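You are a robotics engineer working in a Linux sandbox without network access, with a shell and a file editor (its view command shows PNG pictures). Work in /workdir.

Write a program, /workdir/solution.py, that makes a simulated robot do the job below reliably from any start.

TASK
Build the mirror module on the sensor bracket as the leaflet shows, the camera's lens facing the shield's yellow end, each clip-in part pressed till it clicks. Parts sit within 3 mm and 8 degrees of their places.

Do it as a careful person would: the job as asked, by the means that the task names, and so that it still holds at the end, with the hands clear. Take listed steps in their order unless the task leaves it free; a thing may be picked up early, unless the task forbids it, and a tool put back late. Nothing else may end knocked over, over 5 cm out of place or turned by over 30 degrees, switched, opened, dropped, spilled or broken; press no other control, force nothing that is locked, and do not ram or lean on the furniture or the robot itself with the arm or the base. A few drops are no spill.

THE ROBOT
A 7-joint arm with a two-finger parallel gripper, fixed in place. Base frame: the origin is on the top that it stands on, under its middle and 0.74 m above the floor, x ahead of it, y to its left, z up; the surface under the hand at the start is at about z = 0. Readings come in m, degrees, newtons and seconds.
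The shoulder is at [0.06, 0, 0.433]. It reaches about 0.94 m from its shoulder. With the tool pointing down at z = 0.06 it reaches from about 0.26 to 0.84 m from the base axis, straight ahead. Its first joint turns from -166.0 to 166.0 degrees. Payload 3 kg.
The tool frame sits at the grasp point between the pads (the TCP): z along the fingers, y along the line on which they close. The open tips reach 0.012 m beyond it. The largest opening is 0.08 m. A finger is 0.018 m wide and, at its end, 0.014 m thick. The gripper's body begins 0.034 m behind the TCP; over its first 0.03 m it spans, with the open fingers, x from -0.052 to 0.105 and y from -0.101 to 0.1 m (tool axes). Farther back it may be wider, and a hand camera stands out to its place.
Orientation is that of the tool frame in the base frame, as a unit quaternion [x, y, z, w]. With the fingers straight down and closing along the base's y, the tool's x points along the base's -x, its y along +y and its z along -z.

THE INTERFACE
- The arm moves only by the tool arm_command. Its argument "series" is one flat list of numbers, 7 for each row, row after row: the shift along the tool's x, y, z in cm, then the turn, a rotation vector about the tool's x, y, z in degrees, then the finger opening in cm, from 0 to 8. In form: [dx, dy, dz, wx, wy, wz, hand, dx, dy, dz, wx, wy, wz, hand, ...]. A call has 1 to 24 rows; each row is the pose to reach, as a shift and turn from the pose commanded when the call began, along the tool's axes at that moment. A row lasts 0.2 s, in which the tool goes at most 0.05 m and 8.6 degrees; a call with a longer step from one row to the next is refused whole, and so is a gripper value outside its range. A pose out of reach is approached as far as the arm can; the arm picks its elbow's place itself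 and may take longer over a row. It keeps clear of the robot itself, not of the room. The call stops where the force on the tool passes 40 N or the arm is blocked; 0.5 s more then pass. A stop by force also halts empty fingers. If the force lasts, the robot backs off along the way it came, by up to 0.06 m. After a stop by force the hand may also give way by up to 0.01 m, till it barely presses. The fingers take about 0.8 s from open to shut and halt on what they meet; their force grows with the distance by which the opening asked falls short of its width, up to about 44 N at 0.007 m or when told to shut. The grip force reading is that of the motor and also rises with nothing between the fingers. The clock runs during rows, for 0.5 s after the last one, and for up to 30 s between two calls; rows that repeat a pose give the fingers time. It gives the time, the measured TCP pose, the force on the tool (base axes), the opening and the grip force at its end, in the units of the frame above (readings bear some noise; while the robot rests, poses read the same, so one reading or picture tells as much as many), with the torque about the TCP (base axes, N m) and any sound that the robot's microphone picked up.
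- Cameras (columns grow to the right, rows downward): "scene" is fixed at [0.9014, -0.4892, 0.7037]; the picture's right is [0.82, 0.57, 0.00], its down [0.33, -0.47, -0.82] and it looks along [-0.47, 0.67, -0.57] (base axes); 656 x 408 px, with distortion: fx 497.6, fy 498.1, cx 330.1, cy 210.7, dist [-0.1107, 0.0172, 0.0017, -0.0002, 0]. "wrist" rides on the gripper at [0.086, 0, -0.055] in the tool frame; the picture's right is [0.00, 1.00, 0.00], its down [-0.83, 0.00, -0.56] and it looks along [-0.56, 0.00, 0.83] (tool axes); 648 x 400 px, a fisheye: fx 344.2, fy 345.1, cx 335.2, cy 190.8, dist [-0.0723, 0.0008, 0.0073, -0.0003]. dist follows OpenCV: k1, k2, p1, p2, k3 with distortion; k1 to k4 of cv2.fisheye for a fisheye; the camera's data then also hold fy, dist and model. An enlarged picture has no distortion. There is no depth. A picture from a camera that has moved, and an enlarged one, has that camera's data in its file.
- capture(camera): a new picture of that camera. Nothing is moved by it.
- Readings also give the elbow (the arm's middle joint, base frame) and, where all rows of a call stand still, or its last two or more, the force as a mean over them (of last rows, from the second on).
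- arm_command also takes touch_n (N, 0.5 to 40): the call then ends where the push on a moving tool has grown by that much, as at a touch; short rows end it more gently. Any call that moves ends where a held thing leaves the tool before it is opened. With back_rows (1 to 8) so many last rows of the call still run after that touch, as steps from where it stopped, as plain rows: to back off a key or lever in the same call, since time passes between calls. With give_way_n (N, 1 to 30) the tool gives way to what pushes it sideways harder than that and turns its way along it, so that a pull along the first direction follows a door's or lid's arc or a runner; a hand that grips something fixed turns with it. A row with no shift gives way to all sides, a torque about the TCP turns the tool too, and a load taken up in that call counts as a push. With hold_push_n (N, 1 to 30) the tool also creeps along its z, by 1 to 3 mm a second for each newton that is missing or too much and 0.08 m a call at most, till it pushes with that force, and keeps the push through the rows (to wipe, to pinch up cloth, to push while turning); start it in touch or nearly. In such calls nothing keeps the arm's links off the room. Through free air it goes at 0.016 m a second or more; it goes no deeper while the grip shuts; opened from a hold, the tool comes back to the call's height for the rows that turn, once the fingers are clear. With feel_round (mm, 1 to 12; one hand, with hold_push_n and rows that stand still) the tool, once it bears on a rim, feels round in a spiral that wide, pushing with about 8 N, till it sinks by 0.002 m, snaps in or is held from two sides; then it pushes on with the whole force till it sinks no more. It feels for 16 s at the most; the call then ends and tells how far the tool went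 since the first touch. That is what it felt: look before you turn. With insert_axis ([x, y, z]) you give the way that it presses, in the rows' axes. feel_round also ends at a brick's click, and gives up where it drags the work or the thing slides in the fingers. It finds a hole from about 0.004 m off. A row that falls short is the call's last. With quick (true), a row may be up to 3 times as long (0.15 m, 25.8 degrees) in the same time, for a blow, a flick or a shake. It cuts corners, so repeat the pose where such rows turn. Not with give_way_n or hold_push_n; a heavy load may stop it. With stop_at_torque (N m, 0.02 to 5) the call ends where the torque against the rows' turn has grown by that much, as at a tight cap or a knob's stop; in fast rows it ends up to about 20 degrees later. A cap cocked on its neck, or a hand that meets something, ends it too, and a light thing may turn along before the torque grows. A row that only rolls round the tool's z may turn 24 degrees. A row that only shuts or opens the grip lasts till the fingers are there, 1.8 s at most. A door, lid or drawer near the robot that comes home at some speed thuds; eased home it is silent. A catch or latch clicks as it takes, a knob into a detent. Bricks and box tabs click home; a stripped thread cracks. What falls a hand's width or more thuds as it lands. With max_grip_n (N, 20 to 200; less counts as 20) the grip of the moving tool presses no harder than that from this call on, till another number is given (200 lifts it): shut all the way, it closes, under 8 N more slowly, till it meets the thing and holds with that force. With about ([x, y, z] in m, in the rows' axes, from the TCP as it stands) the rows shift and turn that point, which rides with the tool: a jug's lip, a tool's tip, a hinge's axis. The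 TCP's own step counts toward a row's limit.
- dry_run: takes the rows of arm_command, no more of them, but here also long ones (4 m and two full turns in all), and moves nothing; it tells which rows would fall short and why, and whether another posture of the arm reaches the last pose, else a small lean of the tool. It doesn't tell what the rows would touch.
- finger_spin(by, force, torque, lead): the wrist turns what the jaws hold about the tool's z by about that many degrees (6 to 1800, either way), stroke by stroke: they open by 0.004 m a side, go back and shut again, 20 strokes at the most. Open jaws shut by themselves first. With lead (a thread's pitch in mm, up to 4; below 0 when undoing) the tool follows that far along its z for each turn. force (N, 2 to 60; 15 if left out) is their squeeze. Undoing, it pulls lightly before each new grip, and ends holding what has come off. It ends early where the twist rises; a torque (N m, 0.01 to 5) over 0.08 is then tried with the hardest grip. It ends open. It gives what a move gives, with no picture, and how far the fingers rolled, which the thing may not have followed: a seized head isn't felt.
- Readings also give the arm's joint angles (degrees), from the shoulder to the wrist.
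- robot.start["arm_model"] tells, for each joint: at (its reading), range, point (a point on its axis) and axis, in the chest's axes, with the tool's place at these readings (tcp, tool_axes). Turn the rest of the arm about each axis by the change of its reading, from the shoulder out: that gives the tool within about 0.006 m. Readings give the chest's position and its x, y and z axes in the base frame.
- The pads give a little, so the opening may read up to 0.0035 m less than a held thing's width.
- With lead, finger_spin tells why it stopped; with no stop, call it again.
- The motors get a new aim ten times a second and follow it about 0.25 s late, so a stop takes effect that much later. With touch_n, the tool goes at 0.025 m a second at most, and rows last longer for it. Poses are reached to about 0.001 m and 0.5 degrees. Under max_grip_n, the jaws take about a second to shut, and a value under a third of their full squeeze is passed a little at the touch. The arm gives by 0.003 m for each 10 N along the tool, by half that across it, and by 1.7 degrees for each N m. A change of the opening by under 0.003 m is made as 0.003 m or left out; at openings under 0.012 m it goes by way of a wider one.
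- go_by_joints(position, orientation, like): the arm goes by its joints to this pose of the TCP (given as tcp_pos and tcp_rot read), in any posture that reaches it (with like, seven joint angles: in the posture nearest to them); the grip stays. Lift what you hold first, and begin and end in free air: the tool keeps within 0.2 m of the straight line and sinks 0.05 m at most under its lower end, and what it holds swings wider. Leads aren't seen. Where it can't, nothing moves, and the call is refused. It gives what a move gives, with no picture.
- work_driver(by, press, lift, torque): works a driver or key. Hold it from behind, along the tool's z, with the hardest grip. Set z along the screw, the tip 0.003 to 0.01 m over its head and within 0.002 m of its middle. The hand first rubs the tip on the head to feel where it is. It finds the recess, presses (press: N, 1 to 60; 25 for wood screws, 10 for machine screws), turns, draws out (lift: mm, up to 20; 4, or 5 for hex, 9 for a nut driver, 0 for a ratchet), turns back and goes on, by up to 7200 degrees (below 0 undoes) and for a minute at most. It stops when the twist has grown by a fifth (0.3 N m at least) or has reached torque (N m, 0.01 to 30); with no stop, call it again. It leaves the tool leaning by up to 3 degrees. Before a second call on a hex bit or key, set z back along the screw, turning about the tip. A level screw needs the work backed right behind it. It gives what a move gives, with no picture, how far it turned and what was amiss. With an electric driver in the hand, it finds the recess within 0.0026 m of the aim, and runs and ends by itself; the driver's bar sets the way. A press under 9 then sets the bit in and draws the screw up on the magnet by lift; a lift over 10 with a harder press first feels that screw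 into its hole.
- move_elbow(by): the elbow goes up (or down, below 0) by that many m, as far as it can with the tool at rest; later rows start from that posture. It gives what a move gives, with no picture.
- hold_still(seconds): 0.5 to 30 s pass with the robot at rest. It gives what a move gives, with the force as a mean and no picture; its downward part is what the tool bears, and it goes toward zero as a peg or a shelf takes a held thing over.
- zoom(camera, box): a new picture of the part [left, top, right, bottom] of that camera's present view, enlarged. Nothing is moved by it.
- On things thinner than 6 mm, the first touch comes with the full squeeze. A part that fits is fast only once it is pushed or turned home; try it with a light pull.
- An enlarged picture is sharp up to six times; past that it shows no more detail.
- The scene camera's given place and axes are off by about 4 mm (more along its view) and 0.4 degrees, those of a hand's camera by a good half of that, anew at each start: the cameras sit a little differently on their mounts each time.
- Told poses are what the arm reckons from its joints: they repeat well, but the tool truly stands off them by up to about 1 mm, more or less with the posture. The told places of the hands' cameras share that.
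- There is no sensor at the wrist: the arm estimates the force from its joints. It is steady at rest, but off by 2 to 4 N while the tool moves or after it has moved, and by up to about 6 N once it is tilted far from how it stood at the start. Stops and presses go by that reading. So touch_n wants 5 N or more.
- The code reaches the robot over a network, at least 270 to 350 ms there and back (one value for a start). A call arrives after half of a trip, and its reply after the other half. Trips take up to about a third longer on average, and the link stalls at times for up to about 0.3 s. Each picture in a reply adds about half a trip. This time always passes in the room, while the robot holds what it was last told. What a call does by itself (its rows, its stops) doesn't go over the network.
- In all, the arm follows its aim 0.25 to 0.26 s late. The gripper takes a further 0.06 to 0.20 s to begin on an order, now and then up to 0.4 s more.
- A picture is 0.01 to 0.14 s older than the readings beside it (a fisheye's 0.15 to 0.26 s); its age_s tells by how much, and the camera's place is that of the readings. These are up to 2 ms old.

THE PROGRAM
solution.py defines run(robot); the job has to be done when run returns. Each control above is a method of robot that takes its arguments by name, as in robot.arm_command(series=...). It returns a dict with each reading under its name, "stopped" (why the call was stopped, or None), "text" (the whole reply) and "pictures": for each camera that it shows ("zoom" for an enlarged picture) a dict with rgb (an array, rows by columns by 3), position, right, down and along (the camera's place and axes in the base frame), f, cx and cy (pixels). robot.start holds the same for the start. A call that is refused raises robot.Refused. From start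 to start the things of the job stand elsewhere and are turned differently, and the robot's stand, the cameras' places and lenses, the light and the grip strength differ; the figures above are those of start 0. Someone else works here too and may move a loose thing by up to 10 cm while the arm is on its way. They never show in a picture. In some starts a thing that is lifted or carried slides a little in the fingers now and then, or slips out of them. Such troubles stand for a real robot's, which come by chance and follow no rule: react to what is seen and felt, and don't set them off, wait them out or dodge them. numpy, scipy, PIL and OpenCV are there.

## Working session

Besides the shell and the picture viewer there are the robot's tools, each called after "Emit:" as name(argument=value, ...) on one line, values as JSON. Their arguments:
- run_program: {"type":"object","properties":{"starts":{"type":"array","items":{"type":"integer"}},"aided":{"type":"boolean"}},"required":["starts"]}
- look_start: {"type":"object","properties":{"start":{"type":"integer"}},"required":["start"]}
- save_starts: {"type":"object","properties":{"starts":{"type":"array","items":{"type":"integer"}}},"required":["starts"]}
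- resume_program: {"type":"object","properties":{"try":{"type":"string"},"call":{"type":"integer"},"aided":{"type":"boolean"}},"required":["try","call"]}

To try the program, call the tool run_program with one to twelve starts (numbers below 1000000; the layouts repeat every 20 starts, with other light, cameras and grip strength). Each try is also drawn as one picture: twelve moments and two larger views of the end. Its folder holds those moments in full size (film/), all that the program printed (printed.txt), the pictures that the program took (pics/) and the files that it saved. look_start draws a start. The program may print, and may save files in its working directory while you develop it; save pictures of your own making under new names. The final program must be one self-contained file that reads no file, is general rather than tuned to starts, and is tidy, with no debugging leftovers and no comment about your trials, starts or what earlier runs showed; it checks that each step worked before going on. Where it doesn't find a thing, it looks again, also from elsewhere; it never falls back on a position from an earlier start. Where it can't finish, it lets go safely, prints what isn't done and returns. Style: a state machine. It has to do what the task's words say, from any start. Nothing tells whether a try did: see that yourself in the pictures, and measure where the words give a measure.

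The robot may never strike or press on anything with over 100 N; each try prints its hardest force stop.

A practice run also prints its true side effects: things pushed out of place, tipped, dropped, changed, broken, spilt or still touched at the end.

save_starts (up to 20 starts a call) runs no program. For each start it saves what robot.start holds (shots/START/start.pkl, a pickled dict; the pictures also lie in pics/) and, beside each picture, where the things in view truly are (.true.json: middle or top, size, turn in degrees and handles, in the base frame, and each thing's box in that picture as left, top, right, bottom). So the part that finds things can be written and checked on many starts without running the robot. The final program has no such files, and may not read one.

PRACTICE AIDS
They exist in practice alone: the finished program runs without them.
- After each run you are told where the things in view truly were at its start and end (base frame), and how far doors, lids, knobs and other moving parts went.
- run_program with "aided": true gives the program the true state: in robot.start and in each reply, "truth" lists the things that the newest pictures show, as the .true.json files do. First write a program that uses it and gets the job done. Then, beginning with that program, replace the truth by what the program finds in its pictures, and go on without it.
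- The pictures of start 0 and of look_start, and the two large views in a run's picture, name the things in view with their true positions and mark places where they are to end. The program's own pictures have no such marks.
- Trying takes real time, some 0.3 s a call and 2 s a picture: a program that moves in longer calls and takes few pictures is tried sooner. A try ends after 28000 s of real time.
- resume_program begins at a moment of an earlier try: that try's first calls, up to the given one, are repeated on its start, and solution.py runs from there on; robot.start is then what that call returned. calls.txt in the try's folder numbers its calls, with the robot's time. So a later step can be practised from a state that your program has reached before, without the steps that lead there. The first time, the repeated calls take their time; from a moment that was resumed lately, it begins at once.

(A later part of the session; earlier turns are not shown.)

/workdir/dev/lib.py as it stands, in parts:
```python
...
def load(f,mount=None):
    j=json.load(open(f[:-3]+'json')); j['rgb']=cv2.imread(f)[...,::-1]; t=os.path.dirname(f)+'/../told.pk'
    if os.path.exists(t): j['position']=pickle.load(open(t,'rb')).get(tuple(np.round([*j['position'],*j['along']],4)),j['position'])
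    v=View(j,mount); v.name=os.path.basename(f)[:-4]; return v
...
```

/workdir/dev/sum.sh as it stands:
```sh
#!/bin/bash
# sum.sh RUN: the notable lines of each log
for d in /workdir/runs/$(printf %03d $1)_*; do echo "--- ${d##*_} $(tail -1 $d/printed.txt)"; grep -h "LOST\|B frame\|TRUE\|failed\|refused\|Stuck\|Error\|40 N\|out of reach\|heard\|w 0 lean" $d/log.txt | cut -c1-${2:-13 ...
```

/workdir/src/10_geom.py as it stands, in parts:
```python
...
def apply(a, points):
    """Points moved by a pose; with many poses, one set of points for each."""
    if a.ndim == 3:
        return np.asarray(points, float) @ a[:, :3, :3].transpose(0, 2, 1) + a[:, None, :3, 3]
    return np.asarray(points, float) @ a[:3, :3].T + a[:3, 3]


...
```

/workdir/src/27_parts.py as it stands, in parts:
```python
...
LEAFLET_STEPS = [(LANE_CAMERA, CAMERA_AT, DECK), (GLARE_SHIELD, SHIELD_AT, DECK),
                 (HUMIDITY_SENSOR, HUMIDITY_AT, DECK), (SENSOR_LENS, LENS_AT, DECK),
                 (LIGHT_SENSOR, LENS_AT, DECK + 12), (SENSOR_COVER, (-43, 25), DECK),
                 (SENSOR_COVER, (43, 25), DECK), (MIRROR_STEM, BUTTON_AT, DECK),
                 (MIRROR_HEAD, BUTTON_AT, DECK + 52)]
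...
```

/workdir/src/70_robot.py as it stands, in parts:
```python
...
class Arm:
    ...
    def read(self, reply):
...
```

Emit:
run_program(starts=[69,70,71,72,73,74,75,76,77,78,79])

```text
start 69: the program ran to its end; ended at 618 s after 298 calls; force stops 0; side effects: none; picture: runs/035_start69/film.png
truly, at the start (base frame, m): sensor lens middle [0.618, 0.268, 0.006], turned 50.0 degrees; glare shield middle [0.26, 0.305, 0.011], turned 84.0 degrees; lane camera middle [0.283, 0.211, 0.011], turned 25.0 degrees; light sensor middle [0.82, 0.262, 0.008], turned -7.0 degrees; humidity sensor middle [0.648, 0.133, 0.009], turned 89.0 degrees; sensor cover middle [0.167, 0.214, 0.018], turned -4.0 degrees; mirror stem middle [0.776, 0.167, 0.012], turned 152.0 degrees; mirror head middle [0.783, 0.346, 0.013], turned -180.0 degrees
truly, at the end (base frame, m): sensor cover middle [0.483, 0.3, 0.04], turned 0.0 degrees; sensor cover middle [0.397, 0.3, 0.04], turned 0.0 degrees; mirror stem middle [0.44, 0.203, 0.053], turned 0.0 degrees; mirror head middle [0.44, 0.203, 0.088], turned 0.0 degrees; leaflet middle [0.462, 0.509, 0.133], turned -6.0 degrees
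The mirror module is built.
step 9

start 70: the program ran to its end; ended at 974 s after 488 calls; force stops 0; side effects: none; picture: runs/035_start70/film.png
truly, at the start (base frame, m): sensor lens middle [0.287, 0.308, 0.006], turned -138.0 degrees; glare shield middle [0.266, 0.198, 0.011], turned 15.0 degrees; lane camera middle [0.381, 0.059, 0.011], turned 123.0 degrees; light sensor middle [0.526, 0.065, 0.008], turned -86.0 degrees; humidity sensor middle [0.634, 0.378, 0.009], turned -49.0 degrees; sensor cover middle [0.244, 0.076, 0.018], turned 33.0 degrees; sensor cover middle [0.028, 0.32, 0.018], turned 14.0 degrees; mirror stem middle [0.876, 0.171, 0.012], turned 175.0 degrees; mirror head middle [0.706, 0.171, 0.013], turned -53.0 degrees
truly, at the end (base frame, m): sensor cover middle [0.397, 0.3, 0.04], turned 180.0 degrees; sensor cover middle [0.483, 0.3, 0.04], turned 0.0 degrees; mirror head middle [0.44, 0.203, 0.087], turned -180.0 degrees; leaflet middle [0.552, 0.584, 0.133], turned 12.0 degrees
The mirror module is built.
step 9

start 71: the program ran to its end; ended at 647 s after 323 calls; force stops 1, the hardest at 40 N; side effects: none; picture: runs/035_start71/film.png
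truly, at the start (base frame, m): sensor lens middle [0.605, 0.143, 0.006], turned 42.0 degrees; glare shield middle [0.297, 0.07, 0.011], turned 16.0 degrees; lane camera middle [0.367, 0.105, 0.011], turned 104.0 degrees; light sensor middle [0.442, 0.074, 0.008], turned 116.0 degrees; humidity sensor middle [0.691, -0.005, 0.009], turned -77.0 degrees; sensor cover middle [0.244, 0.261, 0.018], turned 149.0 degrees; sensor cover middle [0.066, 0.28, 0.018], turned -67.0 degrees; mirror stem middle [0.597, 0.246, 0.012], turned 18.0 degrees; mirror head middle [0.813, 0.357, 0.013], turned 72.0 degrees; leaflet middle [0.453, 0.54, 0.133], turned -11.0 degrees
truly, at the end (base frame, m): sensor cover middle [0.483, 0.3, 0.04], turned 180.0 degrees; sensor cover middle [0.397, 0.3, 0.04], turned -180.0 degrees; mirror stem middle [0.44, 0.203, 0.053], turned 0.0 degrees; mirror head middle [0.44, 0.203, 0.087], turned 180.0 degrees; leaflet middle [0.453, 0.54, 0.133], turned -11.0 degrees
The mirror module is built.
step 9

start 72: the program ran to its end; ended at 571 s after 276 calls; force stops 0; side effects: none; picture: runs/035_start72/film.png
truly, at the start (base frame, m): sensor lens middle [0.102, -0.518, 0.006], turned 125.0 degrees; glare shield middle [0.294, -0.271, 0.011], turned 69.0 degrees; lane camera middle [0.189, -0.304, 0.011], turned -114.0 degrees; light sensor middle [0.037, -0.528, 0.008], turned -98.0 degrees; humidity sensor middle [0.086, -0.631, 0.009], turned -166.0 degrees; sensor cover middle [0.187, -0.181, 0.018], turned 28.0 degrees; sensor cover middle [0.066, -0.318, 0.018], turned -22.0 degrees; mirror stem middle [0.216, -0.718, 0.012], turned -116.0 degrees; mirror head middle [0.363, -0.606, 0.013],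 turned 3.0 degrees; leaflet middle [0.513, -0.335, 0.133], turned -86.0 degrees
truly, at the end (base frame, m): sensor cover middle [0.3, -0.397, 0.04], turned 90.0 degrees; sensor cover middle [0.3, -0.483, 0.04], turned 90.0 degrees; mirror stem middle [0.203, -0.44, 0.053], turned 90.0 degrees; mirror head middle [0.203, -0.44, 0.087], turned -90.0 degrees; leaflet middle [0.513, -0.335, 0.133], turned -86.0 degrees
The mirror module is built.
step 9

start 73: the program ran to its end; ended at 667 s after 331 calls; force stops 0; side effects: none; picture: runs/035_start73/film.png
truly, at the start (base frame, m): sensor lens middle [0.296, -0.019, 0.006], turned 170.0 degrees; glare shield middle [0.548, 0.359, 0.011], turned -113.0 degrees; lane camera middle [0.607, 0.275, 0.011], turned 115.0 degrees; light sensor middle [0.167, 0.1, 0.008], turned -151.0 degrees; humidity sensor middle [0.42, 0.012, 0.009], turned 78.0 degrees; sensor cover middle [0.693, 0.315, 0.018], turned -140.0 degrees; sensor cover middle [0.785, 0.397, 0.018], turned -10.0 degrees; mirror stem middle [0.324, 0.076, 0.012], turned 47.0 degrees; mirror head middle [0.364, -0.159, 0.013], turned 170.0 degrees; leaflet middle [0.762, 0.007, 0.133], turned -124.0 degrees
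truly, at the end (base frame, m): sensor cover middle [0.568, 0.143, 0.04], turned 45.0 degrees; sensor cover middle [0.507, 0.083, 0.04], turned 45.0 degrees; mirror stem middle [0.469, 0.182, 0.053], turned -135.0 degrees; mirror head middle [0.469, 0.182, 0.087], turned -135.0 degrees; leaflet middle [0.762, 0.007, 0.133], turned -124.0 degrees
The mirror module is built.
step 9

start 74: the program ran to its end; ended at 1164 s after 564 calls; force stops 1, the hardest at 40 N; side effects: none; picture: runs/035_start74/film.png
truly, at the start (base frame, m): sensor lens middle [0.146, -0.471, 0.006], turned 10.0 degrees; glare shield middle [0.336, -0.26, 0.011], turned -146.0 degrees; lane camera middle [0.045, -0.304, 0.011], turned -13.0 degrees; light sensor middle [0.081, -0.475, 0.008], turned -136.0 degrees; humidity sensor middle [0.137, -0.596, 0.009], turned -93.0 degrees; sensor cover middle [0.215, -0.235, 0.018], turned -105.0 degrees; sensor cover middle [0.385, -0.041, 0.018], turned 150.0 degrees; mirror stem middle [0.362, -0.609, 0.012], turned 178.0 degrees; mirror head middle [0.32, -0.769, 0.013], turned -99.0 degrees; leaflet middle [0.542, -0.558, 0.133], turned -84.0 degrees
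truly, at the end (base frame, m): sensor cover middle [0.3, -0.483, 0.04], turned -90.0 degrees; sensor cover middle [0.3, -0.397, 0.04], turned 90.0 degrees; mirror stem middle [0.203, -0.44, 0.053], turned 90.0 degrees; mirror head middle [0.203, -0.44, 0.087], turned 90.0 degrees; leaflet middle [0.542, -0.558, 0.133], turned -84.0 degrees
The mirror module is built.
step 9

start 75: the program ran to its end; ended at 712 s after 336 calls; force stops 0; side effects: none; picture: runs/035_start75/film.png
truly, at the start (base frame, m): sensor lens middle [0.025, -0.393, 0.006], turned 136.0 degrees; glare shield middle [0.645, -0.342, 0.011], turned -11.0 degrees; lane camera middle [0.612, -0.158, 0.011], turned -166.0 degrees; light sensor middle [0.282, -0.069, 0.008], turned -87.0 degrees; humidity sensor middle [0.295, -0.009, 0.009], turned 107.0 degrees; sensor cover middle [0.699, -0.211, 0.018], turned -4.0 degrees; sensor cover middle [0.838, -0.279, 0.018], turned 170.0 degrees; mirror stem middle [-0.042, -0.168, 0.012], turned 77.0 degrees; mirror head middle [0.21, -0.295, 0.013], turned -38.0 degrees
truly, at the end (base frame, m): sensor cover middle [0.503, -0.3, 0.04], turned 0.0 degrees; sensor cover middle [0.417, -0.3, 0.04], turned 180.0 degrees; mirror stem middle [0.46, -0.203, 0.053], turned 0.0 degrees; mirror head middle [0.46, -0.203, 0.087], turned 0.0 degrees; leaflet middle [0.436, -0.523, 0.133], turned -180.0 degrees
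The mirror module is built.
step 9

start 76: the program ran to its end; ended at 698 s after 337 calls; force stops 0; side effects: none; picture: runs/035_start76/film.png
truly, at the start (base frame, m): sensor lens middle [0.078, -0.428, 0.006], turned -49.0 degrees; glare shield middle [0.371, 0.227, 0.011], turned 62.0 degrees; lane camera middle [0.259, 0.132, 0.011], turned 69.0 degrees; light sensor middle [0.061, -0.336, 0.008], turned -164.0 degrees; humidity sensor middle [0.391, -0.2, 0.009], turned 97.0 degrees; sensor cover middle [0.19, 0.219, 0.018], turned -89.0 degrees; sensor cover middle [0.256, 0.341, 0.018], turned -33.0 degrees; mirror stem middle [0.338, -0.299, 0.012], turned -32.0 degrees; mirror head middle [0.393, -0.423, 0.013], turned 8.0 degrees; leaflet middle [0.545, 0.024, 0.133], turned -98.0 degrees
truly, at the end (base frame, m): sensor cover middle [0.3, 0.003, 0.04], turned -90.0 degrees; sensor cover middle [0.3, -0.083, 0.04], turned -90.0 degrees; mirror stem middle [0.203, -0.04, 0.053], turned -90.0 degrees; mirror head middle [0.203, -0.04, 0.087], turned -90.0 degrees; leaflet middle [0.545, 0.024, 0.133], turned -98.0 degrees
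The mirror module is built.
step 9

start 77: the program ran to its end; ended at 647 s after 314 calls; force stops 0; side effects: none; picture: runs/035_start77/film.png
truly, at the start (base frame, m): sensor lens middle [0.504, 0.024, 0.006], turned 7.0 degrees; glare shield middle [0.396, 0.229, 0.011], turned -83.0 degrees; lane camera middle [0.65, 0.447, 0.011], turned -126.0 degrees; light sensor middle [0.339, 0.142, 0.008], turned -127.0 degrees; humidity sensor middle [0.424, 0.14, 0.009], turned -134.0 degrees; sensor cover middle [0.474, 0.377, 0.018], turned 32.0 degrees; sensor cover middle [0.758, 0.485, 0.018], turned -150.0 degrees; mirror stem middle [0.208, 0.107, 0.012], turned -76.0 degrees; mirror head middle [0.34, -0.083, 0.013], turned -125.0 degrees; leaflet middle [0.889, 0.096, 0.133], turned -148.0 degrees
truly, at the end (base frame, m): sensor cover middle [0.639, 0.214, 0.04], turned -135.0 degrees; sensor cover middle [0.578, 0.153, 0.04], turned 45.0 degrees; mirror head middle [0.539, 0.252, 0.087], turned -135.0 degrees; leaflet middle [0.889, 0.096, 0.133], turned -148.0 degrees
The mirror module is built.
step 9

start 78: the program ran to its end; ended at 982 s after 462 calls; force stops 0; side effects: none; picture: runs/035_start78/film.png
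truly, at the start (base frame, m): sensor lens middle [0.418, -0.323, 0.006], turned 100.0 degrees; glare shield middle [0.282, -0.078, 0.011], turned 103.0 degrees; lane camera middle [0.236, 0.202, 0.011], turned -89.0 degrees; light sensor middle [0.651, -0.236, 0.008], turned -140.0 degrees; humidity sensor middle [0.708, -0.415, 0.009], turned 60.0 degrees; sensor cover middle [0.318, -0.243, 0.018], turned -125.0 degrees; sensor cover middle [0.266, 0.062, 0.018], turned -163.0 degrees; mirror stem middle [0.718, -0.18, 0.012], turned 24.0 degrees; mirror head middle [0.819, -0.34, 0.013], turned 96.0 degrees; leaflet middle [0.638, 0.123, 0.133], turned -50.0 degrees
truly, at the end (base frame, m): sensor cover middle [0.554, -0.129, 0.04], turned 135.0 degrees; sensor cover middle [0.493, -0.069, 0.04], turned -45.0 degrees; mirror stem middle [0.455, -0.168, 0.053], turned 135.0 degrees; mirror head middle [0.455, -0.168, 0.087], turned -45.0 degrees; leaflet middle [0.638, 0.123, 0.133], turned -50.0 degrees
The mirror module is built.
step 9

start 79: the program ran to its end; ended at 553 s after 281 calls; force stops 0; side effects: none; picture: runs/035_start79/film.png
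truly, at the start (base frame, m): sensor lens middle [0.625, 0.297, 0.006], turned -127.0 degrees; glare shield middle [0.382, 0.115, 0.011], turned -54.0 degrees; lane camera middle [0.482, 0.091, 0.011], turned -74.0 degrees; light sensor middle [0.873, 0.129, 0.008], turned 42.0 degrees; humidity sensor middle [0.631, 0.362, 0.009], turned -108.0 degrees; sensor cover middle [0.232, 0.171, 0.018], turned -38.0 degrees; sensor cover middle [0.136, 0.327, 0.018], turned -108.0 degrees; mirror stem middle [0.706, 0.142, 0.012], turned -144.0 degrees; mirror head middle [0.779, 0.253, 0.013], turned 12.0 degrees; leaflet middle [0.368, 0.564, 0.133], turned 14.0 degrees
truly, at the end (base frame, m): sensor cover middle [0.397, 0.3, 0.04], turned 0.0 degrees; sensor cover middle [0.483, 0.3, 0.04], turned 180.0 degrees; mirror stem middle [0.44, 0.203, 0.053], turned 0.0 degrees; mirror head middle [0.44, 0.203, 0.087], turned 0.0 degrees; leaflet middle [0.368, 0.564, 0.133], turned 14.0 degrees
The mirror module is built.
step 9
```

```bash
cd /workdir; for s in 71 74; do echo "--- $s"; grep -n -B9 -A9 "40 N\|passed\|force on the tool" runs/035_start$s/log.txt | grep -v "as much as" | cut -c1-190 | head -50; done; dev/sum.sh 35 130 10 | grep -v "B frame"
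```

```text
--- 71
73- 215     moved [-0.09  0.7   0.3 ] 0.0
74- 224   grasp off [ 0.22  0.63 -0.4 ] width 17.1
75- 238   in hand 0.87 [0.78 0.14 1.38] [ 0.19  0.28 -0.21] snap 6
76- 238   seat 0.67 [0.66 0.06 0.29] [0.02 0.07 0.07]
77- 244   over [ 0.15 -0.36  7.42] [-0.17  0.11 -0.16]
78- 245   press [0.15 0.24 3.92] [-0.3  0.7  0.4] 0
79- 248   press [ 0.35 -0.06  3.62] [-3.6 -2.1 10.8] 0
80- 250   press [ 0.35 -0.06  3.62] [-5.1 -2.4 13.7] 0
81- 252   press [ 0.25 -0.16  3.52] [-6.  -2.9 20.4] 0
82:      [253] stopped in row 4: the force on the tool passed its limit at 40 N (the readings are from after the stop); the commanded pose is now the measured one
83- 253   press [-0.35 -0.16 -0.08] [2.  0.3 0.3] 1
84- 259   seat 0.77 [ 0.36 -0.13  0.24] [0.06 0.12 0.03]
85- 259   check 0.95 [0.03 0.04 0.2 ] [-0.23 -0.04  0.23]
86- 259 -- snap 7 call 132
87- 259 == sensor lens: cost 1.5 w 32 lean 0 > 0 seat True tilt 0 > 0
88- 265   look [0.83, 0.83] 0.83
89- 265     moved [0.61 0.63 0.08] 0.0
90- 273   grasp off [-0.21  0.44 -0.32] width 29.3
91- 282   in hand 0.91 [0.73 0.14 0.01] [ 0.2  -0.29 -0.05] snap 8
--- 74
95- 365   press [ 0.07 -0.28  1.17] [-1.6  4.8 17.3] 0
96- 367   press [-0.33  0.02  0.07] [-0.9  5.2 20. ] 1
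97- 374   seat 0.76 [0.23 0.29 0.1 ] [-0.18 -0.08  0.01]
98- 374   check 0.84 [-0.19  0.06  0.33] [0.03 0.22 0.02]
99- 374 -- snap 11 call 191
100- 374 == glare shield: cost 0.4 w 0 lean 14 > 14 seat False tilt 1 > 1
101- 382   look [0.91, 0.91] 0.91
102- 382     moved [ 0.08  0.24 -0.3 ] 0.1
103- 393   drag touch [ 0.39 -0.45 -8.99] [-0.4  0.8  2.1]
104:      [395] stopped in row 6: the force on the tool passed its limit at 40 N (the readings are from after the stop); the commanded pose is now the measured one
105- 395   drag end [-29.08  16.63  -7.39] [ 1.9 -1.4 -0.4]
106- 399   look [0.06, 0.09] 0.09
107- 399 survey: 4514 open, worth 0.98, missing ['glare shield']
108- 404    leads [(0.3, array([ 0.28, -0.44]), 0.14), (np.float64(0.34), array([ 0.36, -0.62]), np.float64(0.045)), (np.float64(0.03), array([ 0.34, -0.27]), np.float64(0.03)), (np.float64(
109- 404   -- examine snap 12 call 206
110- 422   examine glare shield [ 0.34 -0.27  0.  ] r 0.03 views 3 share 0.94 [ 0.34 -0.27  0.01] tilt 0
111- 422 -- snap 13 call 216
112- 422 == glare shield: cost 3.6 w 0 lean 25 > 25 seat False tilt 0 > 0
113- 431   look [0.68, 0.68, 0.34, 0.32, 0.25] 0.68
--- start69 step 9
 349 == sensor cover: cost 1.4 w 0 lean 32 > 32 seat False tilt 0 > 0
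--- start70 step 9
 366 == sensor cover: cost 0.6 w 0 lean 16 > 16 seat False tilt 0 > 0
 419   LOST at [0.06 0.34 0.1 ] stopped in row 6: the held thing left the tool; the commanded pose is now the measured one
 495 == sensor cover: cost 0.5 w 0 lean 16 > 16 seat False tilt 0 > 0
 530 == sensor cover: cost 0.1 w 0 lean 0 > 0 seat False tilt 0 > 0
 742   grasp failed stopped in row 4: the force on the tool changed by as much as was asked; the commanded pose now lies on the ro
 765   LOST at [0.76 0.17 0.09] stopped in row 4: the held thing left the tool; the commanded pose is now the measured one
--- start71 step 9
      [253] stopped in row 4: the force on the tool passed its limit at 40 N (the readings are from after the stop); the commanded
--- start72 step 9
--- start73 step 9
 418   LOST at [0.52 0.43 0.07] the held thing left the tool; the commanded pose is now the measured one
--- start74 step 9
 374 == glare shield: cost 0.4 w 0 lean 14 > 14 seat False tilt 1 > 1
      [395] stopped in row 6: the force on the tool passed its limit at 40 N (the readings are from after the stop); the commanded
 422 == glare shield: cost 3.6 w 0 lean 25 > 25 seat False tilt 0 > 0
 431 == glare shield: cost 0.7 w 0 lean 14 > 14 seat False tilt 0 > 0
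 466 == glare shield: cost 0.2 w 0 lean 12 > 12 seat False tilt 0 > 0
 523   LOST at [ 0.33 -0.4   0.08] stopped in row 3: the held thing left the tool; the commanded pose is now the measured one
1052   LOST at [ 0.26 -0.64  0.12] the held thing left the tool; the commanded pose is now the measured one
--- start75 step 9
 383 == sensor cover: cost 0.6 w 0 lean 24 > 24 seat False tilt 0 > 0
 514 == mirror stem: cost 2.1 w 0 lean 46 > 46 seat False tilt 93 > 93
--- start76 step 9
--- start77 step 9
 362 == sensor cover: cost 1.4 w 0 lean 32 > 32 seat False tilt 0 > 0
      [640] heard: pop
--- start78 step 9
 132   LOST at [ 0.48 -0.08  0.07] stopped in row 5: the held thing left the tool; the commanded pose is now the measured one
 200   LOST at [ 0.5  -0.09  0.12] stopped in row 5: the held thing left the tool; the commanded pose is now the measured one
 328   LOST at [ 0.52 -0.05  0.08] stopped in row 3: the held thing left the tool; the commanded pose is now the measured one
 379 == glare shield: cost 4.2 w 0 lean 56 > 56 seat False tilt 123 > 123
--- start79 step 9
```

```bash
cd /workdir; grep -v "press \[" runs/035_start74/log.txt | sed -n 1,135p | cut -c1-150
```

```text
   7 bracket 0.59
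   7 leaflet 0.73 [ 0.56 -0.55] -84
  14   view 0.72 [ 0.28 -0.44]
  21   view 0.72 [ 0.27 -0.44]
  29   view 0.78 [ 0.28 -0.44]
  29 calibrated 0.76 [ 275.16 -440.66] -89.93 [ 0.85 -0.82 -1.73] [-0.01 -0.27 -0.08]
  29 survey: 5622 open, worth 1.00, missing ['lane camera', 'glare shield', 'humidity sensor', 'sensor lens', 'light sensor', 'sensor cover', 'sensor 
  34    lane camera=0.31 glare shield=0.32 humidity sensor=0.68 sensor lens=0.97 light sensor=0.89 mirror stem=0.41
  34    lane camera=0.31 glare shield=0.32 humidity sensor=0.68 light sensor=0.89 mirror stem=0.41
  34    lane camera=0.28 glare shield=0.35 humidity sensor=0.68 mirror stem=0.52
  34    lane camera=0.28 glare shield=0.35 mirror stem=0.52
  34    lane camera=0.28 glare shield=0.20
  34    lane camera=0.22 glare shield=0.14 sensor cover=0.92 mirror head=0.19
  34    
  34    lane camera=0.66 glare shield=0.33
  34    
  34    glare shield=0.15 sensor cover=0.99 mirror head=0.24
  34    
  34    
  34    
  34    glare shield=0.10
  34 survey: 2718 open, worth 0.98, missing ['glare shield', 'mirror head']
  63    glare shield=0.24
  63    glare shield=0.18
  63    glare shield=0.14
  63 survey: 943 open, worth 0.62, missing ['glare shield', 'mirror head']
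  76    
  76    
  76 survey: 553 open, worth 0.44, missing ['glare shield', 'mirror head']
  85    glare shield=0.26 mirror head=0.78
  85    glare shield=0.26
  85    glare shield=0.24
  85    
  85 survey: 240 open, worth 0.21, missing ['glare shield']
  96    glare shield=0.10
  96    glare shield=0.10
  96 survey: 183 open, worth 0.10, missing ['glare shield']
 102    
 102 survey: 106 open, worth 0.05, missing ['glare shield']
 108    glare shield=0.20
 108    glare shield=0.13
 108    
 108 survey: 73 open, worth 0.05, missing ['glare shield']
 118    
 118    glare shield=0.14
 118    
 118 survey: 50 open, worth 0.05, missing ['glare shield']
 124 survey: 46 open, worth 0.04, missing ['glare shield']
 133    
 133 survey: 29 open, worth 0.04, missing ['glare shield']
 141    glare shield=0.08
 141 survey: 19 open, worth 0.04, missing ['glare shield']
 154    
 154 survey: 7 open, worth 0.01, missing ['glare shield']
 161    glare shield=0.23
 161    
 161 survey: 2 open, worth 0.01, missing ['glare shield']
 161 survey: 4459 open, worth 0.98, missing ['glare shield']
 168    leads [(0.3, array([ 0.28, -0.44]), 0.14), (np.float64(0.84), array([ 0.34, -1.03]), np.float64(0.117)), (np.float64(0.9), array([ 0.56, -1.02
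 168   -- examine snap 0 call 98
 185   examine glare shield [ 0.28 -0.44  0.  ] r 0.14 views 3 share 0.33 [ 0.42 -0.43  0.02] tilt 127
 185   -- examine snap 1 call 108
 212   examine glare shield [ 0.37 -0.6   0.  ] r 0.03 views 3 share 0.31 [ 0.36 -0.61  0.02] tilt 133
 212   -- examine snap 2 call 118
 212   examine glare shield [ 0.34 -1.03  0.  ] r 0.12 views 0 share 0.00 
 212   -- examine snap 3 call 118
 212   examine glare shield [ 0.56 -1.02  0.  ] r 0.11 views 0 share 0.00 
 212 survey: 2706 open, worth 0.93, missing ['glare shield']
 224    leads [(np.float64(0.43), array([ 0.11, -0.04]), np.float64(0.078)), (np.float64(0.58), array([0.57, 0.05]), np.float64(0.068))]
 224   -- examine snap 4 call 121
 224   examine glare shield [ 0.11 -0.04  0.  ] r 0.08 views 0 share 0.00 
 224   -- examine snap 5 call 121
 242   examine glare shield [0.57 0.05 0.  ] r 0.07 views 3 share 0.24 [0.58 0.13 0.02] tilt 105
 242 survey: 958 open, worth 0.49, missing ['glare shield']
 254    leads [(np.float64(0.83), array([0.11, 0.12]), np.float64(0.099)), (np.float64(0.84), array([0.31, 0.14]), np.float64(0.126))]
 254   -- examine snap 6 call 135
 262   examine glare shield [0.11 0.12 0.  ] r 0.10 views 1 share 0.00 
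 262   -- examine snap 7 call 139
 282   examine glare shield [0.31 0.14 0.  ] r 0.13 views 3 share 0.31 [0.41 0.26 0.03] tilt 79
 282 survey: 535 open, worth 0.38, missing ['glare shield']
 299    leads [(np.float64(0.43), array([ 0.32, -0.27]), np.float64(0.03)), (np.float64(0.46), array([-0.05, -0.12]), np.float64(0.033)), (np.float64(
 299   -- examine snap 8 call 155
 319   examine glare shield [ 0.32 -0.27  0.  ] r 0.03 views 3 share 0.92 [ 0.34 -0.26  0.01] tilt 1
 319 -- snap 9 call 166
 319 == lane camera: cost 0.9 w 36 lean 0 > 0 seat True tilt 0 > 0
 332   look [0.82, 0.82, 0.21, 0.57, 0.16] 0.82
 332     moved [-1.03  0.56  0.39] 0.0
 341   grasp off [-0.14 -0.17 -0.31] width 35.2
 352   in hand 0.85 [-0.11  0.07  0.44] [-0.05  0.43 -0.03] snap 10
 352   seat 0.78 [0.33 0.33 0.2 ] [-0.2  -0.02 -0.03]
 357   over [-0.03 -0.28  8.77] [-0.09  0.11 -0.47]
 374   seat 0.76 [0.23 0.29 0.1 ] [-0.18 -0.08  0.01]
 374   check 0.84 [-0.19  0.06  0.33] [0.03 0.22 0.02]
 374 -- snap 11 call 191
 374 == glare shield: cost 0.4 w 0 lean 14 > 14 seat False tilt 1 > 1
 382   look [0.91, 0.91] 0.91
 382     moved [ 0.08  0.24 -0.3 ] 0.1
 393   drag touch [ 0.39 -0.45 -8.99] [-0.4  0.8  2.1]
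      [395] stopped in row 6: the force on the tool passed its limit at 40 N (the readings are from after the stop); the commanded pose is now the mea
 395   drag end [-29.08  16.63  -7.39] [ 1.9 -1.4 -0.4]
 399   look [0.06, 0.09] 0.09
 399 survey: 4514 open, worth 0.98, missing ['glare shield']
 404    leads [(0.3, array([ 0.28, -0.44]), 0.14), (np.float64(0.34), array([ 0.36, -0.62]), np.float64(0.045)), (np.float64(0.03), array([ 0.34, -0.2
 404   -- examine snap 12 call 206
 422   examine glare shield [ 0.34 -0.27  0.  ] r 0.03 views 3 share 0.94 [ 0.34 -0.27  0.01] tilt 0
 422 -- snap 13 call 216
 422 == glare shield: cost 3.6 w 0 lean 25 > 25 seat False tilt 0 > 0
 431   look [0.68, 0.68, 0.34, 0.32, 0.25] 0.68
 431     moved [0.21 0.38 0.41] 0.5
 431 -- snap 14 call 219
 431 == glare shield: cost 0.7 w 0 lean 14 > 14 seat False tilt 0 > 0
 437   look [0.75, 0.75, 0.16, 0.38, 0.32] 0.75
 437     moved [-0.06 -0.1   0.31] 0.8
 448   drag touch [ 0.17  0.72 -6.09] [-1.1  0.7  2.7]
 462   drag end [-0.28  0.75 -5.88] [-2.5  2.5  5.7]
 466   look [0.75, 0.75, 0.1, 0.34, 0.16] 0.75
 466     moved [-1.09  0.4   0.78] 0.3
 466 -- snap 15 call 232
 466 == glare shield: cost 0.2 w 0 lean 12 > 12 seat False tilt 0 > 0
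 472   look [0.9, 0.9, 0.14, 0.36, 0.13] 0.90
 472     moved [-0.05  0.08  0.04] 0.0
 484   drag touch [-0.02  0.37 -5.08] [-0.5  1.3  1.6]
 492   drag end [-0.41  0.49 -5.14] [-5.1  1.1  5.5]
 496   look [0.89, 0.89, 0.13, 0.36, 0.13] 0.89
 496     moved [-0.51  1.    0.08] 0.3
 496 -- snap 16 call 244
 496 == glare shield: cost 1.4 w 36 lean 6 > 6 seat True tilt 0 > 0
 503   look [0.76, 0.76, 0.15, 0.34, 0.13] 0.76
 503     moved [-0.15  0.04 -0.05] 0.0
 512   grasp off [-0.08 -0.18  0.11] width 35.0
      [523] stopped in row 3: the held thing left the tool; the commanded pose is now the measured one
 523   in B frame [-0.04  0.06  0.08] from 0.178 to 0.035 call 257
 523   LOST at [ 0.33 -0.4   0.08] stopped in row 3: the held thing left the tool; the commanded pose is now the measured one
 528 survey: 4510 open, worth 0.98, missing ['glare shield']
 533    leads [(0.3, array([ 0.28, -0.44]), 0.14), (np.float64(0.23), array([ 0.36, -0.63]), np.float64(0.043)), (np.float64(0.4), array([ 0.11, -0.07
```

```bash
cd /workdir; export OMP_NUM_THREADS=1; cat dev/lib.py | head -80; cat dev/map.py; grep -v "press \[" runs/032_start54/log.txt | grep -n "glare shield" | head -12 | cut -c1-150; ls runs/035_start74/pics | head -40 | tr '\n' ' '
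```

```text
import glob, json, os, sys, pickle
for _f in sorted(glob.glob('/workdir/src/*.py')):
    exec(compile(open(_f).read(),_f,'exec'),globals())
np.set_printoptions(precision=3,suppress=True,linewidth=170)
def rundir(n): return glob.glob(f"/workdir/runs/{n:03d}_*" if isinstance(n,int) else "/workdir/runs/%03d_start%s"%(int(n.split(".")[0]),n.split(".")[1]))[0]
def load(f,mount=None):
    j=json.load(open(f[:-3]+'json')); j['rgb']=cv2.imread(f)[...,::-1]; t=os.path.dirname(f)+'/../told.pk'
    if os.path.exists(t): j['position']=pickle.load(open(t,'rb')).get(tuple(np.round([*j['position'],*j['along']],4)),j['position'])
    v=View(j,mount); v.name=os.path.basename(f)[:-4]; return v
def views(n,kind='zoom',mount=None): return [load(f,mount) for f in sorted(glob.glob(f'{rundir(n)}/pics/*{kind}.png'))]
def draw(sights,values,scale=1,img=None,col=(0,0,255)):
    v=sights[0].view
    im=cv2.resize(v.rgb[...,::-1],None,fx=scale,fy=scale,interpolation=cv2.INTER_CUBIC) if img is None else img
    for s in sights:
        uv=s.pixels(values,s.in_sight(values,5000))
        for u,w in (uv+0.5)*scale-0.5: cv2.circle(im,(int(u*16),int(w*16)),12,col,-1,cv2.LINE_AA,4)
    return im
def tile(ims,out,cols=2,scale=1):
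    H=max(i.shape[0] for i in ims);W=max(i.shape[1] for i in ims)
    ims=[np.pad(i,((0,H-i.shape[0]),(0,W-i.shape[1]),(0,0))) for i in ims]
    while len(ims)%cols: ims.append(ims[0]*0)
    o=np.vstack([np.hstack(ims[i:i+cols]) for i in range(0,len(ims),cols)])
    cv2.imwrite('/workdir/pics/'+out,cv2.resize(o,None,fx=scale,fy=scale,interpolation=cv2.INTER_AREA))
def ortho(v,frame,z,x0,x1,y0,y1,res=0.25,grid=10):
    xs=np.arange(x0,x1,res);ys=np.arange(y1,y0,-res);X,Y=np.meshgrid(xs,ys)
    uv=v.project(apply(frame,np.c_[X.ravel(),Y.ravel(),np.full(X.size,z)]*MM)).reshape(*X.shape,2)
    im=cv2.remap(v.rgb[...,::-1].copy(),uv.astype(np.float32),None,cv2.INTER_LINEAR)
    if grid:
        for x in np.arange(np.ceil(x0/grid)*grid,x1,grid):
            cv2.putText(im,f'{x:.0f}',(int((x-x0)/res)-6,10),0,0.33,(0,0,255),1)
            for y in np.arange(np.ceil(y0/grid)*grid,y1,grid): cv2.circle(im,(int(round((x-x0)/res)),int(round((y1-y)/res))),1,(0,0,255),-1)
        for y in np.arange(np.ceil(y0/grid)*grid,y1,grid): cv2.putText(im,f'{y:.0f}',(0,int((y1-y)/res)+3),0,0.33,(0,0,255),1)
    return im
class DimSight(Sight):
    """values = [... , dims deltas]; basis: d corners / d dim"""
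    def __init__(s,view,shape,place,basis,n0,**k):
        super().__init__(view,shape,place,**k); s.basis=basis; s.n0=n0
    def pixels(s,values,index):
        c=s.shape.corners+np.tensordot(values[s.n0:s.n0+len(s.basis)],s.basis,1) if len(s.basis) else s.shape.corners
        e=s.shape.ends[index];f=s.shape.share[index]
        return s.view.pixels(apply(s.place(values),c[e[:,0]]*(1-f)+c[e[:,1]]*f))
def dimfit(build,dims,free,V,placer,vals,spread,widths,step=1.2,dspread=2,others=()):
    vals=np.array(vals,float);n0=len(vals)
    def corners(d):
        so,ma=build(d); return np.vstack([*so,*ma])*MM
    for w in widths:
        sh=Shape(*build(dims),step=step)
        basis=np.array([(corners({**dims,k:dims[k]+0.01})-corners(dims))/0.01 for k in free])
        S=[DimSight(v,sh,placer(v,i),basis,n0,others=others) for i,v in enumerate(V)]
        x,share=settle(S,np.r_[vals,np.zeros(len(free))],np.r_[spread,np.full(len(free),dspread)],(w,))
        vals=x[:n0]
        for k,d in zip(free,x[n0:]): dims[k]+=d
    sh=Shape(*build(dims),step=step)
    print('share %.2f'%share,vals[:12],{k:round(float(dims[k]),2) for k in free})
    return vals,[Sight(v,sh,placer(v,i),others=others) for i,v in enumerate(V)]
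def offline(n,k):
    """Job restored from snapshot k of run n, without a robot"""
    src=open('/workdir/dev/log.py').read(); exec(src[src.index('def _restore'):src.index('RESUME = None')],globals())
    d=pickle.load(open(rundir(n)+'/snaps.pk','rb'))
    class R: start={**d['start'],'pictures':{'wrist':{**d['lens'],'rgb':np.zeros((400,648,3),np.uint8)}}}
    job=Job(R); s=d['snaps'][k]; _restore(job,s); job.arm.joints=s['joints']; job.arm.tool=job.arm.model.forward(s['joints'][None])[0][0]; job.say=print
    return job,s
def pic_at(n,t,kind='zoom'):
    """file of the zoom whose time is nearest t"""
    fs=sorted(glob.glob(rundir(n)+'/pics/*zoom.png'),key=lambda f:int(os.path.basename(f).split('_')[0])); ts=[float(l.split()[1]) for l in open(rundir(n)+'/calls.txt') if l.split()[-1]=='zoom']
    return fs[int(np.argmin(np.abs(np.array(ts[-len(fs):])-t)))]
# map.py OUT RUN.START:SNAP ... : the bench map with parts; plus the wide pictures of the first
exec(open('/workdir/dev/lib.py').read())
ims=[]
for a in sys.argv[2:]:
    n,k=a.split(':'); job,s=offline(n,int(k)); b=job.room.bench
    im=np.zeros((*b.table.shape,3),np.uint8)+60; im[b.table]=200; im[b.card&b.table]=(150,200,255); im[b.to_carton<0]=(0,90,200)
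    im=cv2.resize(im,None,fx=4,fy=4,interpolation=cv2.INTER_NEAREST)
    for sh,w,_ in job.room.things():
        if sh is WALL: continue
        for so in sh.solids[:1]:
            c=((apply(inverse(b.bracket)@w,so)-BENCH_LOW)[:,:2]/(5*CELL)*4)[:,::-1].astype(np.int32); cv2.polylines(im,[cv2.convexHull(c)],True,(255,0,0),1)
    ims.append(np.ascontiguousarray(im.transpose(1,0,2)[::-1]))
if len(ims)==1:
    ims+=[v.rgb[...,::-1] for v in views(n,'wrist')][:int(os.environ.get('N',7))]
tile(ims,sys.argv[1],2)
7:  32 survey: 5578 open, worth 1.00, missing ['lane camera', 'glare shield', 'humidity sensor', 'sensor lens', 'light sensor', 'sensor cover', 'senso
8:  36    lane camera=0.27 glare shield=0.13 sensor cover=0.93 mirror stem=0.21 mirror head=0.26
10:  36    lane camera=0.30 glare shield=0.33 humidity sensor=0.63 sensor lens=0.93 light sensor=0.87 mirror stem=0.24
11:  36    lane camera=0.29 glare shield=0.33 humidity sensor=0.63 light sensor=0.87 mirror stem=0.24
12:  36    lane camera=0.40 glare shield=0.47 humidity sensor=0.63 mirror stem=0.49
13:  36    lane camera=0.40 glare shield=0.47 mirror stem=0.49
14:  36    lane camera=0.61 glare shield=0.27 mirror stem=0.27
16:  36    glare shield=0.18 sensor cover=0.99 mirror stem=0.21 mirror head=0.30
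17:  36    glare shield=0.18 mirror stem=0.18
18:  36    glare shield=0.06 mirror stem=0.09
19:  36    glare shield=0.11 mirror stem=0.07
20:  36    glare shield=0.09 mirror stem=0.16
000_scene.json 000_scene.png 000_wrist.json 000_wrist.png 002_scene.json 002_scene.png 006_wrist.json 006_wrist.png 010_zoom.json 010_zoom.png 015_zoom.json 015_zoom.png 020_zoom.json 020_zoom.png 024_wrist.json 024_wrist.png 025_zoom.json 025_zoom.png 026_zoom.json 026_zoom.png 028_zoom.json 028_zoom.png 029_zoom.json 029_zoom.png 030_zoom.json 030_zoom.png 032_zoom.json 032_zoom.png 033_zoom.json 033_zoom.png 038_wrist.json 038_wrist.png 039_zoom.json 039_zoom.png 041_zoom.json 041_zoom.png 042_zoom.json 042_zoom.png 047_wrist.json 047_wrist.png 
```

```bash
cd /workdir; export OMP_NUM_THREADS=1; N=5 python3 dev/map.py m74.png 35.74:11
```

```text
(no output)
```

View /workdir/pics/m74.png

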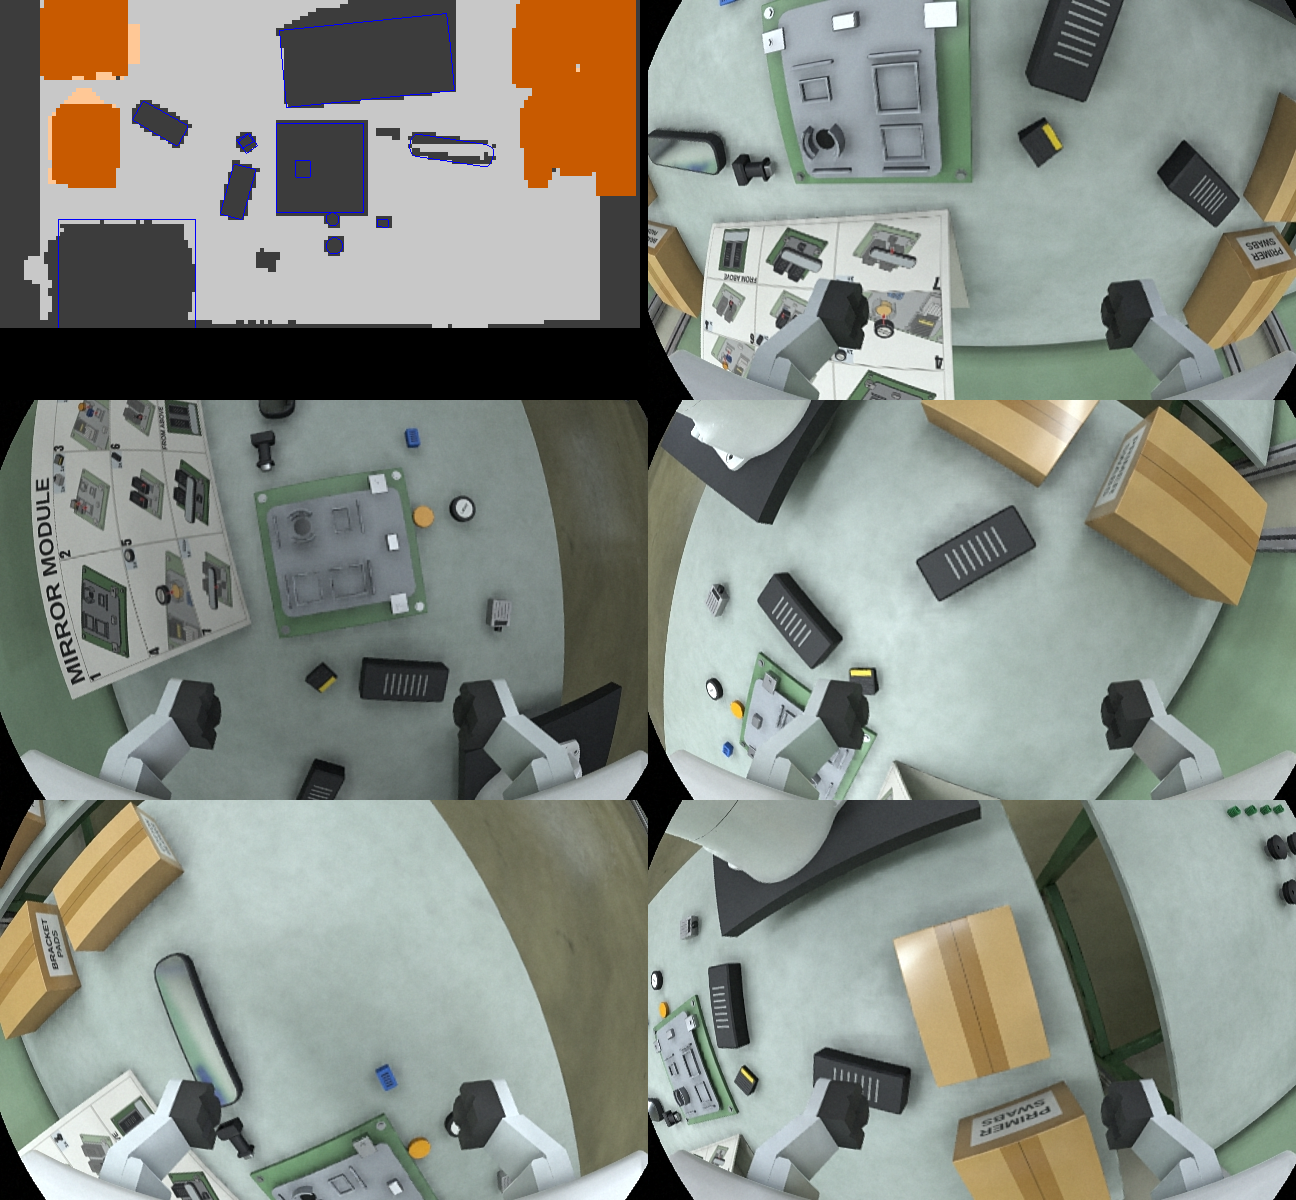

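```bash
cd /workdir; export OMP_NUM_THREADS=1; cat > dev/t39.py <<'EOF'
# accepted shares of first recognitions, and whether the places at the first plan were right
exec(open('/workdir/dev/lib.py').read())
import re, collections
L=pickle.load(open('/workdir/dev/layouts.pk','rb'))
acc=collections.defaultdict(list); 
for d in sorted(sum([glob.glob(f'/workdir/runs/{int(n):03d}_*') for n in sys.argv[1:]],[])):
    st=int(d.split('start')[1]); lines=open(d+'/log.txt').read().split('\n'); mine={}
    for l in lines:
        if '== ' in l: t=l.split()[0]; break
        f=re.findall(r'([a-z]+ [a-z]+)=([\d.]+)',l)
        if f:
            k,s=max(f,key=lambda x:float(x[1]))
            if float(s)>=0.5: acc[k].append(float(s)); mine[k]=float(s)
    sn=[s for s in pickle.load(open(d+'/snaps.pk','rb'))['snaps'] if s['tag']=='choose'][0]
    truth=L[st%20][1]; bad=[]
    for (kind,_,_),(w,_) in zip(LEAFLET_STEPS,sn['parts']):
        ts=[np.array(x['centre'][:2]) for x in truth if x['name']==kind.name]
        if ts and min(np.linalg.norm(x-apply(w,kind.shape.middle)[:2]) for x in ts)>0.02: bad.append((kind.name,mine.get(kind.name),len(ts)))
    print(st,t,bad,end=' | ')
print()
for k,v in acc.items(): print(k,np.sort(v)[:12],np.median(v))
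EOF
python3 dev/t39.py 31 32 34 35
```

```text
40 92 [] | 41 83 [] | 42 86 [] | 43 80 [] | 44 85 [] | 45 77 [] | 46 88 [] | 47 100 [] | 48 74 [] | 49 88 [] | 49 88 [] | 50 74 [] | 51 79 [] | 52 100 [] | 53 68 [] | 54 91 [] | 55 86 [] | 56 106 [] | 57 78 [] | 58 98 [] | 59 78 [] | 60 95 [] | 61 90 [] | 62 95 [] | 63 76 [] | 64 91 [] | 65 82 [] | 66 84 [] | 67 87 [] | 68 77 [] | 69 76 [] | 69 72 [] | 70 79 [] | 71 101 [] | 72 97 [] | 73 72 [] | 74 319 [('mirror stem', 0.52, 1)] | 75 95 [] | 76 110 [] | 77 82 [] | 78 105 [] | 79 87 [] | 
light sensor [0.75 0.76 0.76 0.76 0.77 0.78 0.79 0.79 0.79 0.79 0.79 0.79] 0.85
humidity sensor [0.63 0.67 0.68 0.72 0.74 0.76 0.77 0.77 0.78 0.79 0.79 0.79] 0.84
sensor lens [0.54 0.56 0.57 0.58 0.59 0.6  0.62 0.64 0.66 0.66 0.66 0.66] 0.7
mirror stem [0.5  0.5  0.52 0.56 0.57 0.59 0.61 0.61 0.61 0.62 0.62 0.62] 0.65
sensor cover [0.62 0.66 0.73 0.78 0.79 0.81 0.82 0.84 0.84 0.85 0.86 0.86] 0.92
glare shield [0.57 0.6  0.61 0.64 0.66 0.67 0.71 0.72 0.73 0.74 0.74 0.75] 0.86
lane camera [0.54 0.54 0.55 0.57 0.58 0.58 0.6  0.61 0.63 0.64 0.64 0.65] 0.68
mirror head [0.51 0.54 0.63 0.69 0.7  0.7  0.72 0.72 0.73 0.73 0.74 0.74] 0.79
```

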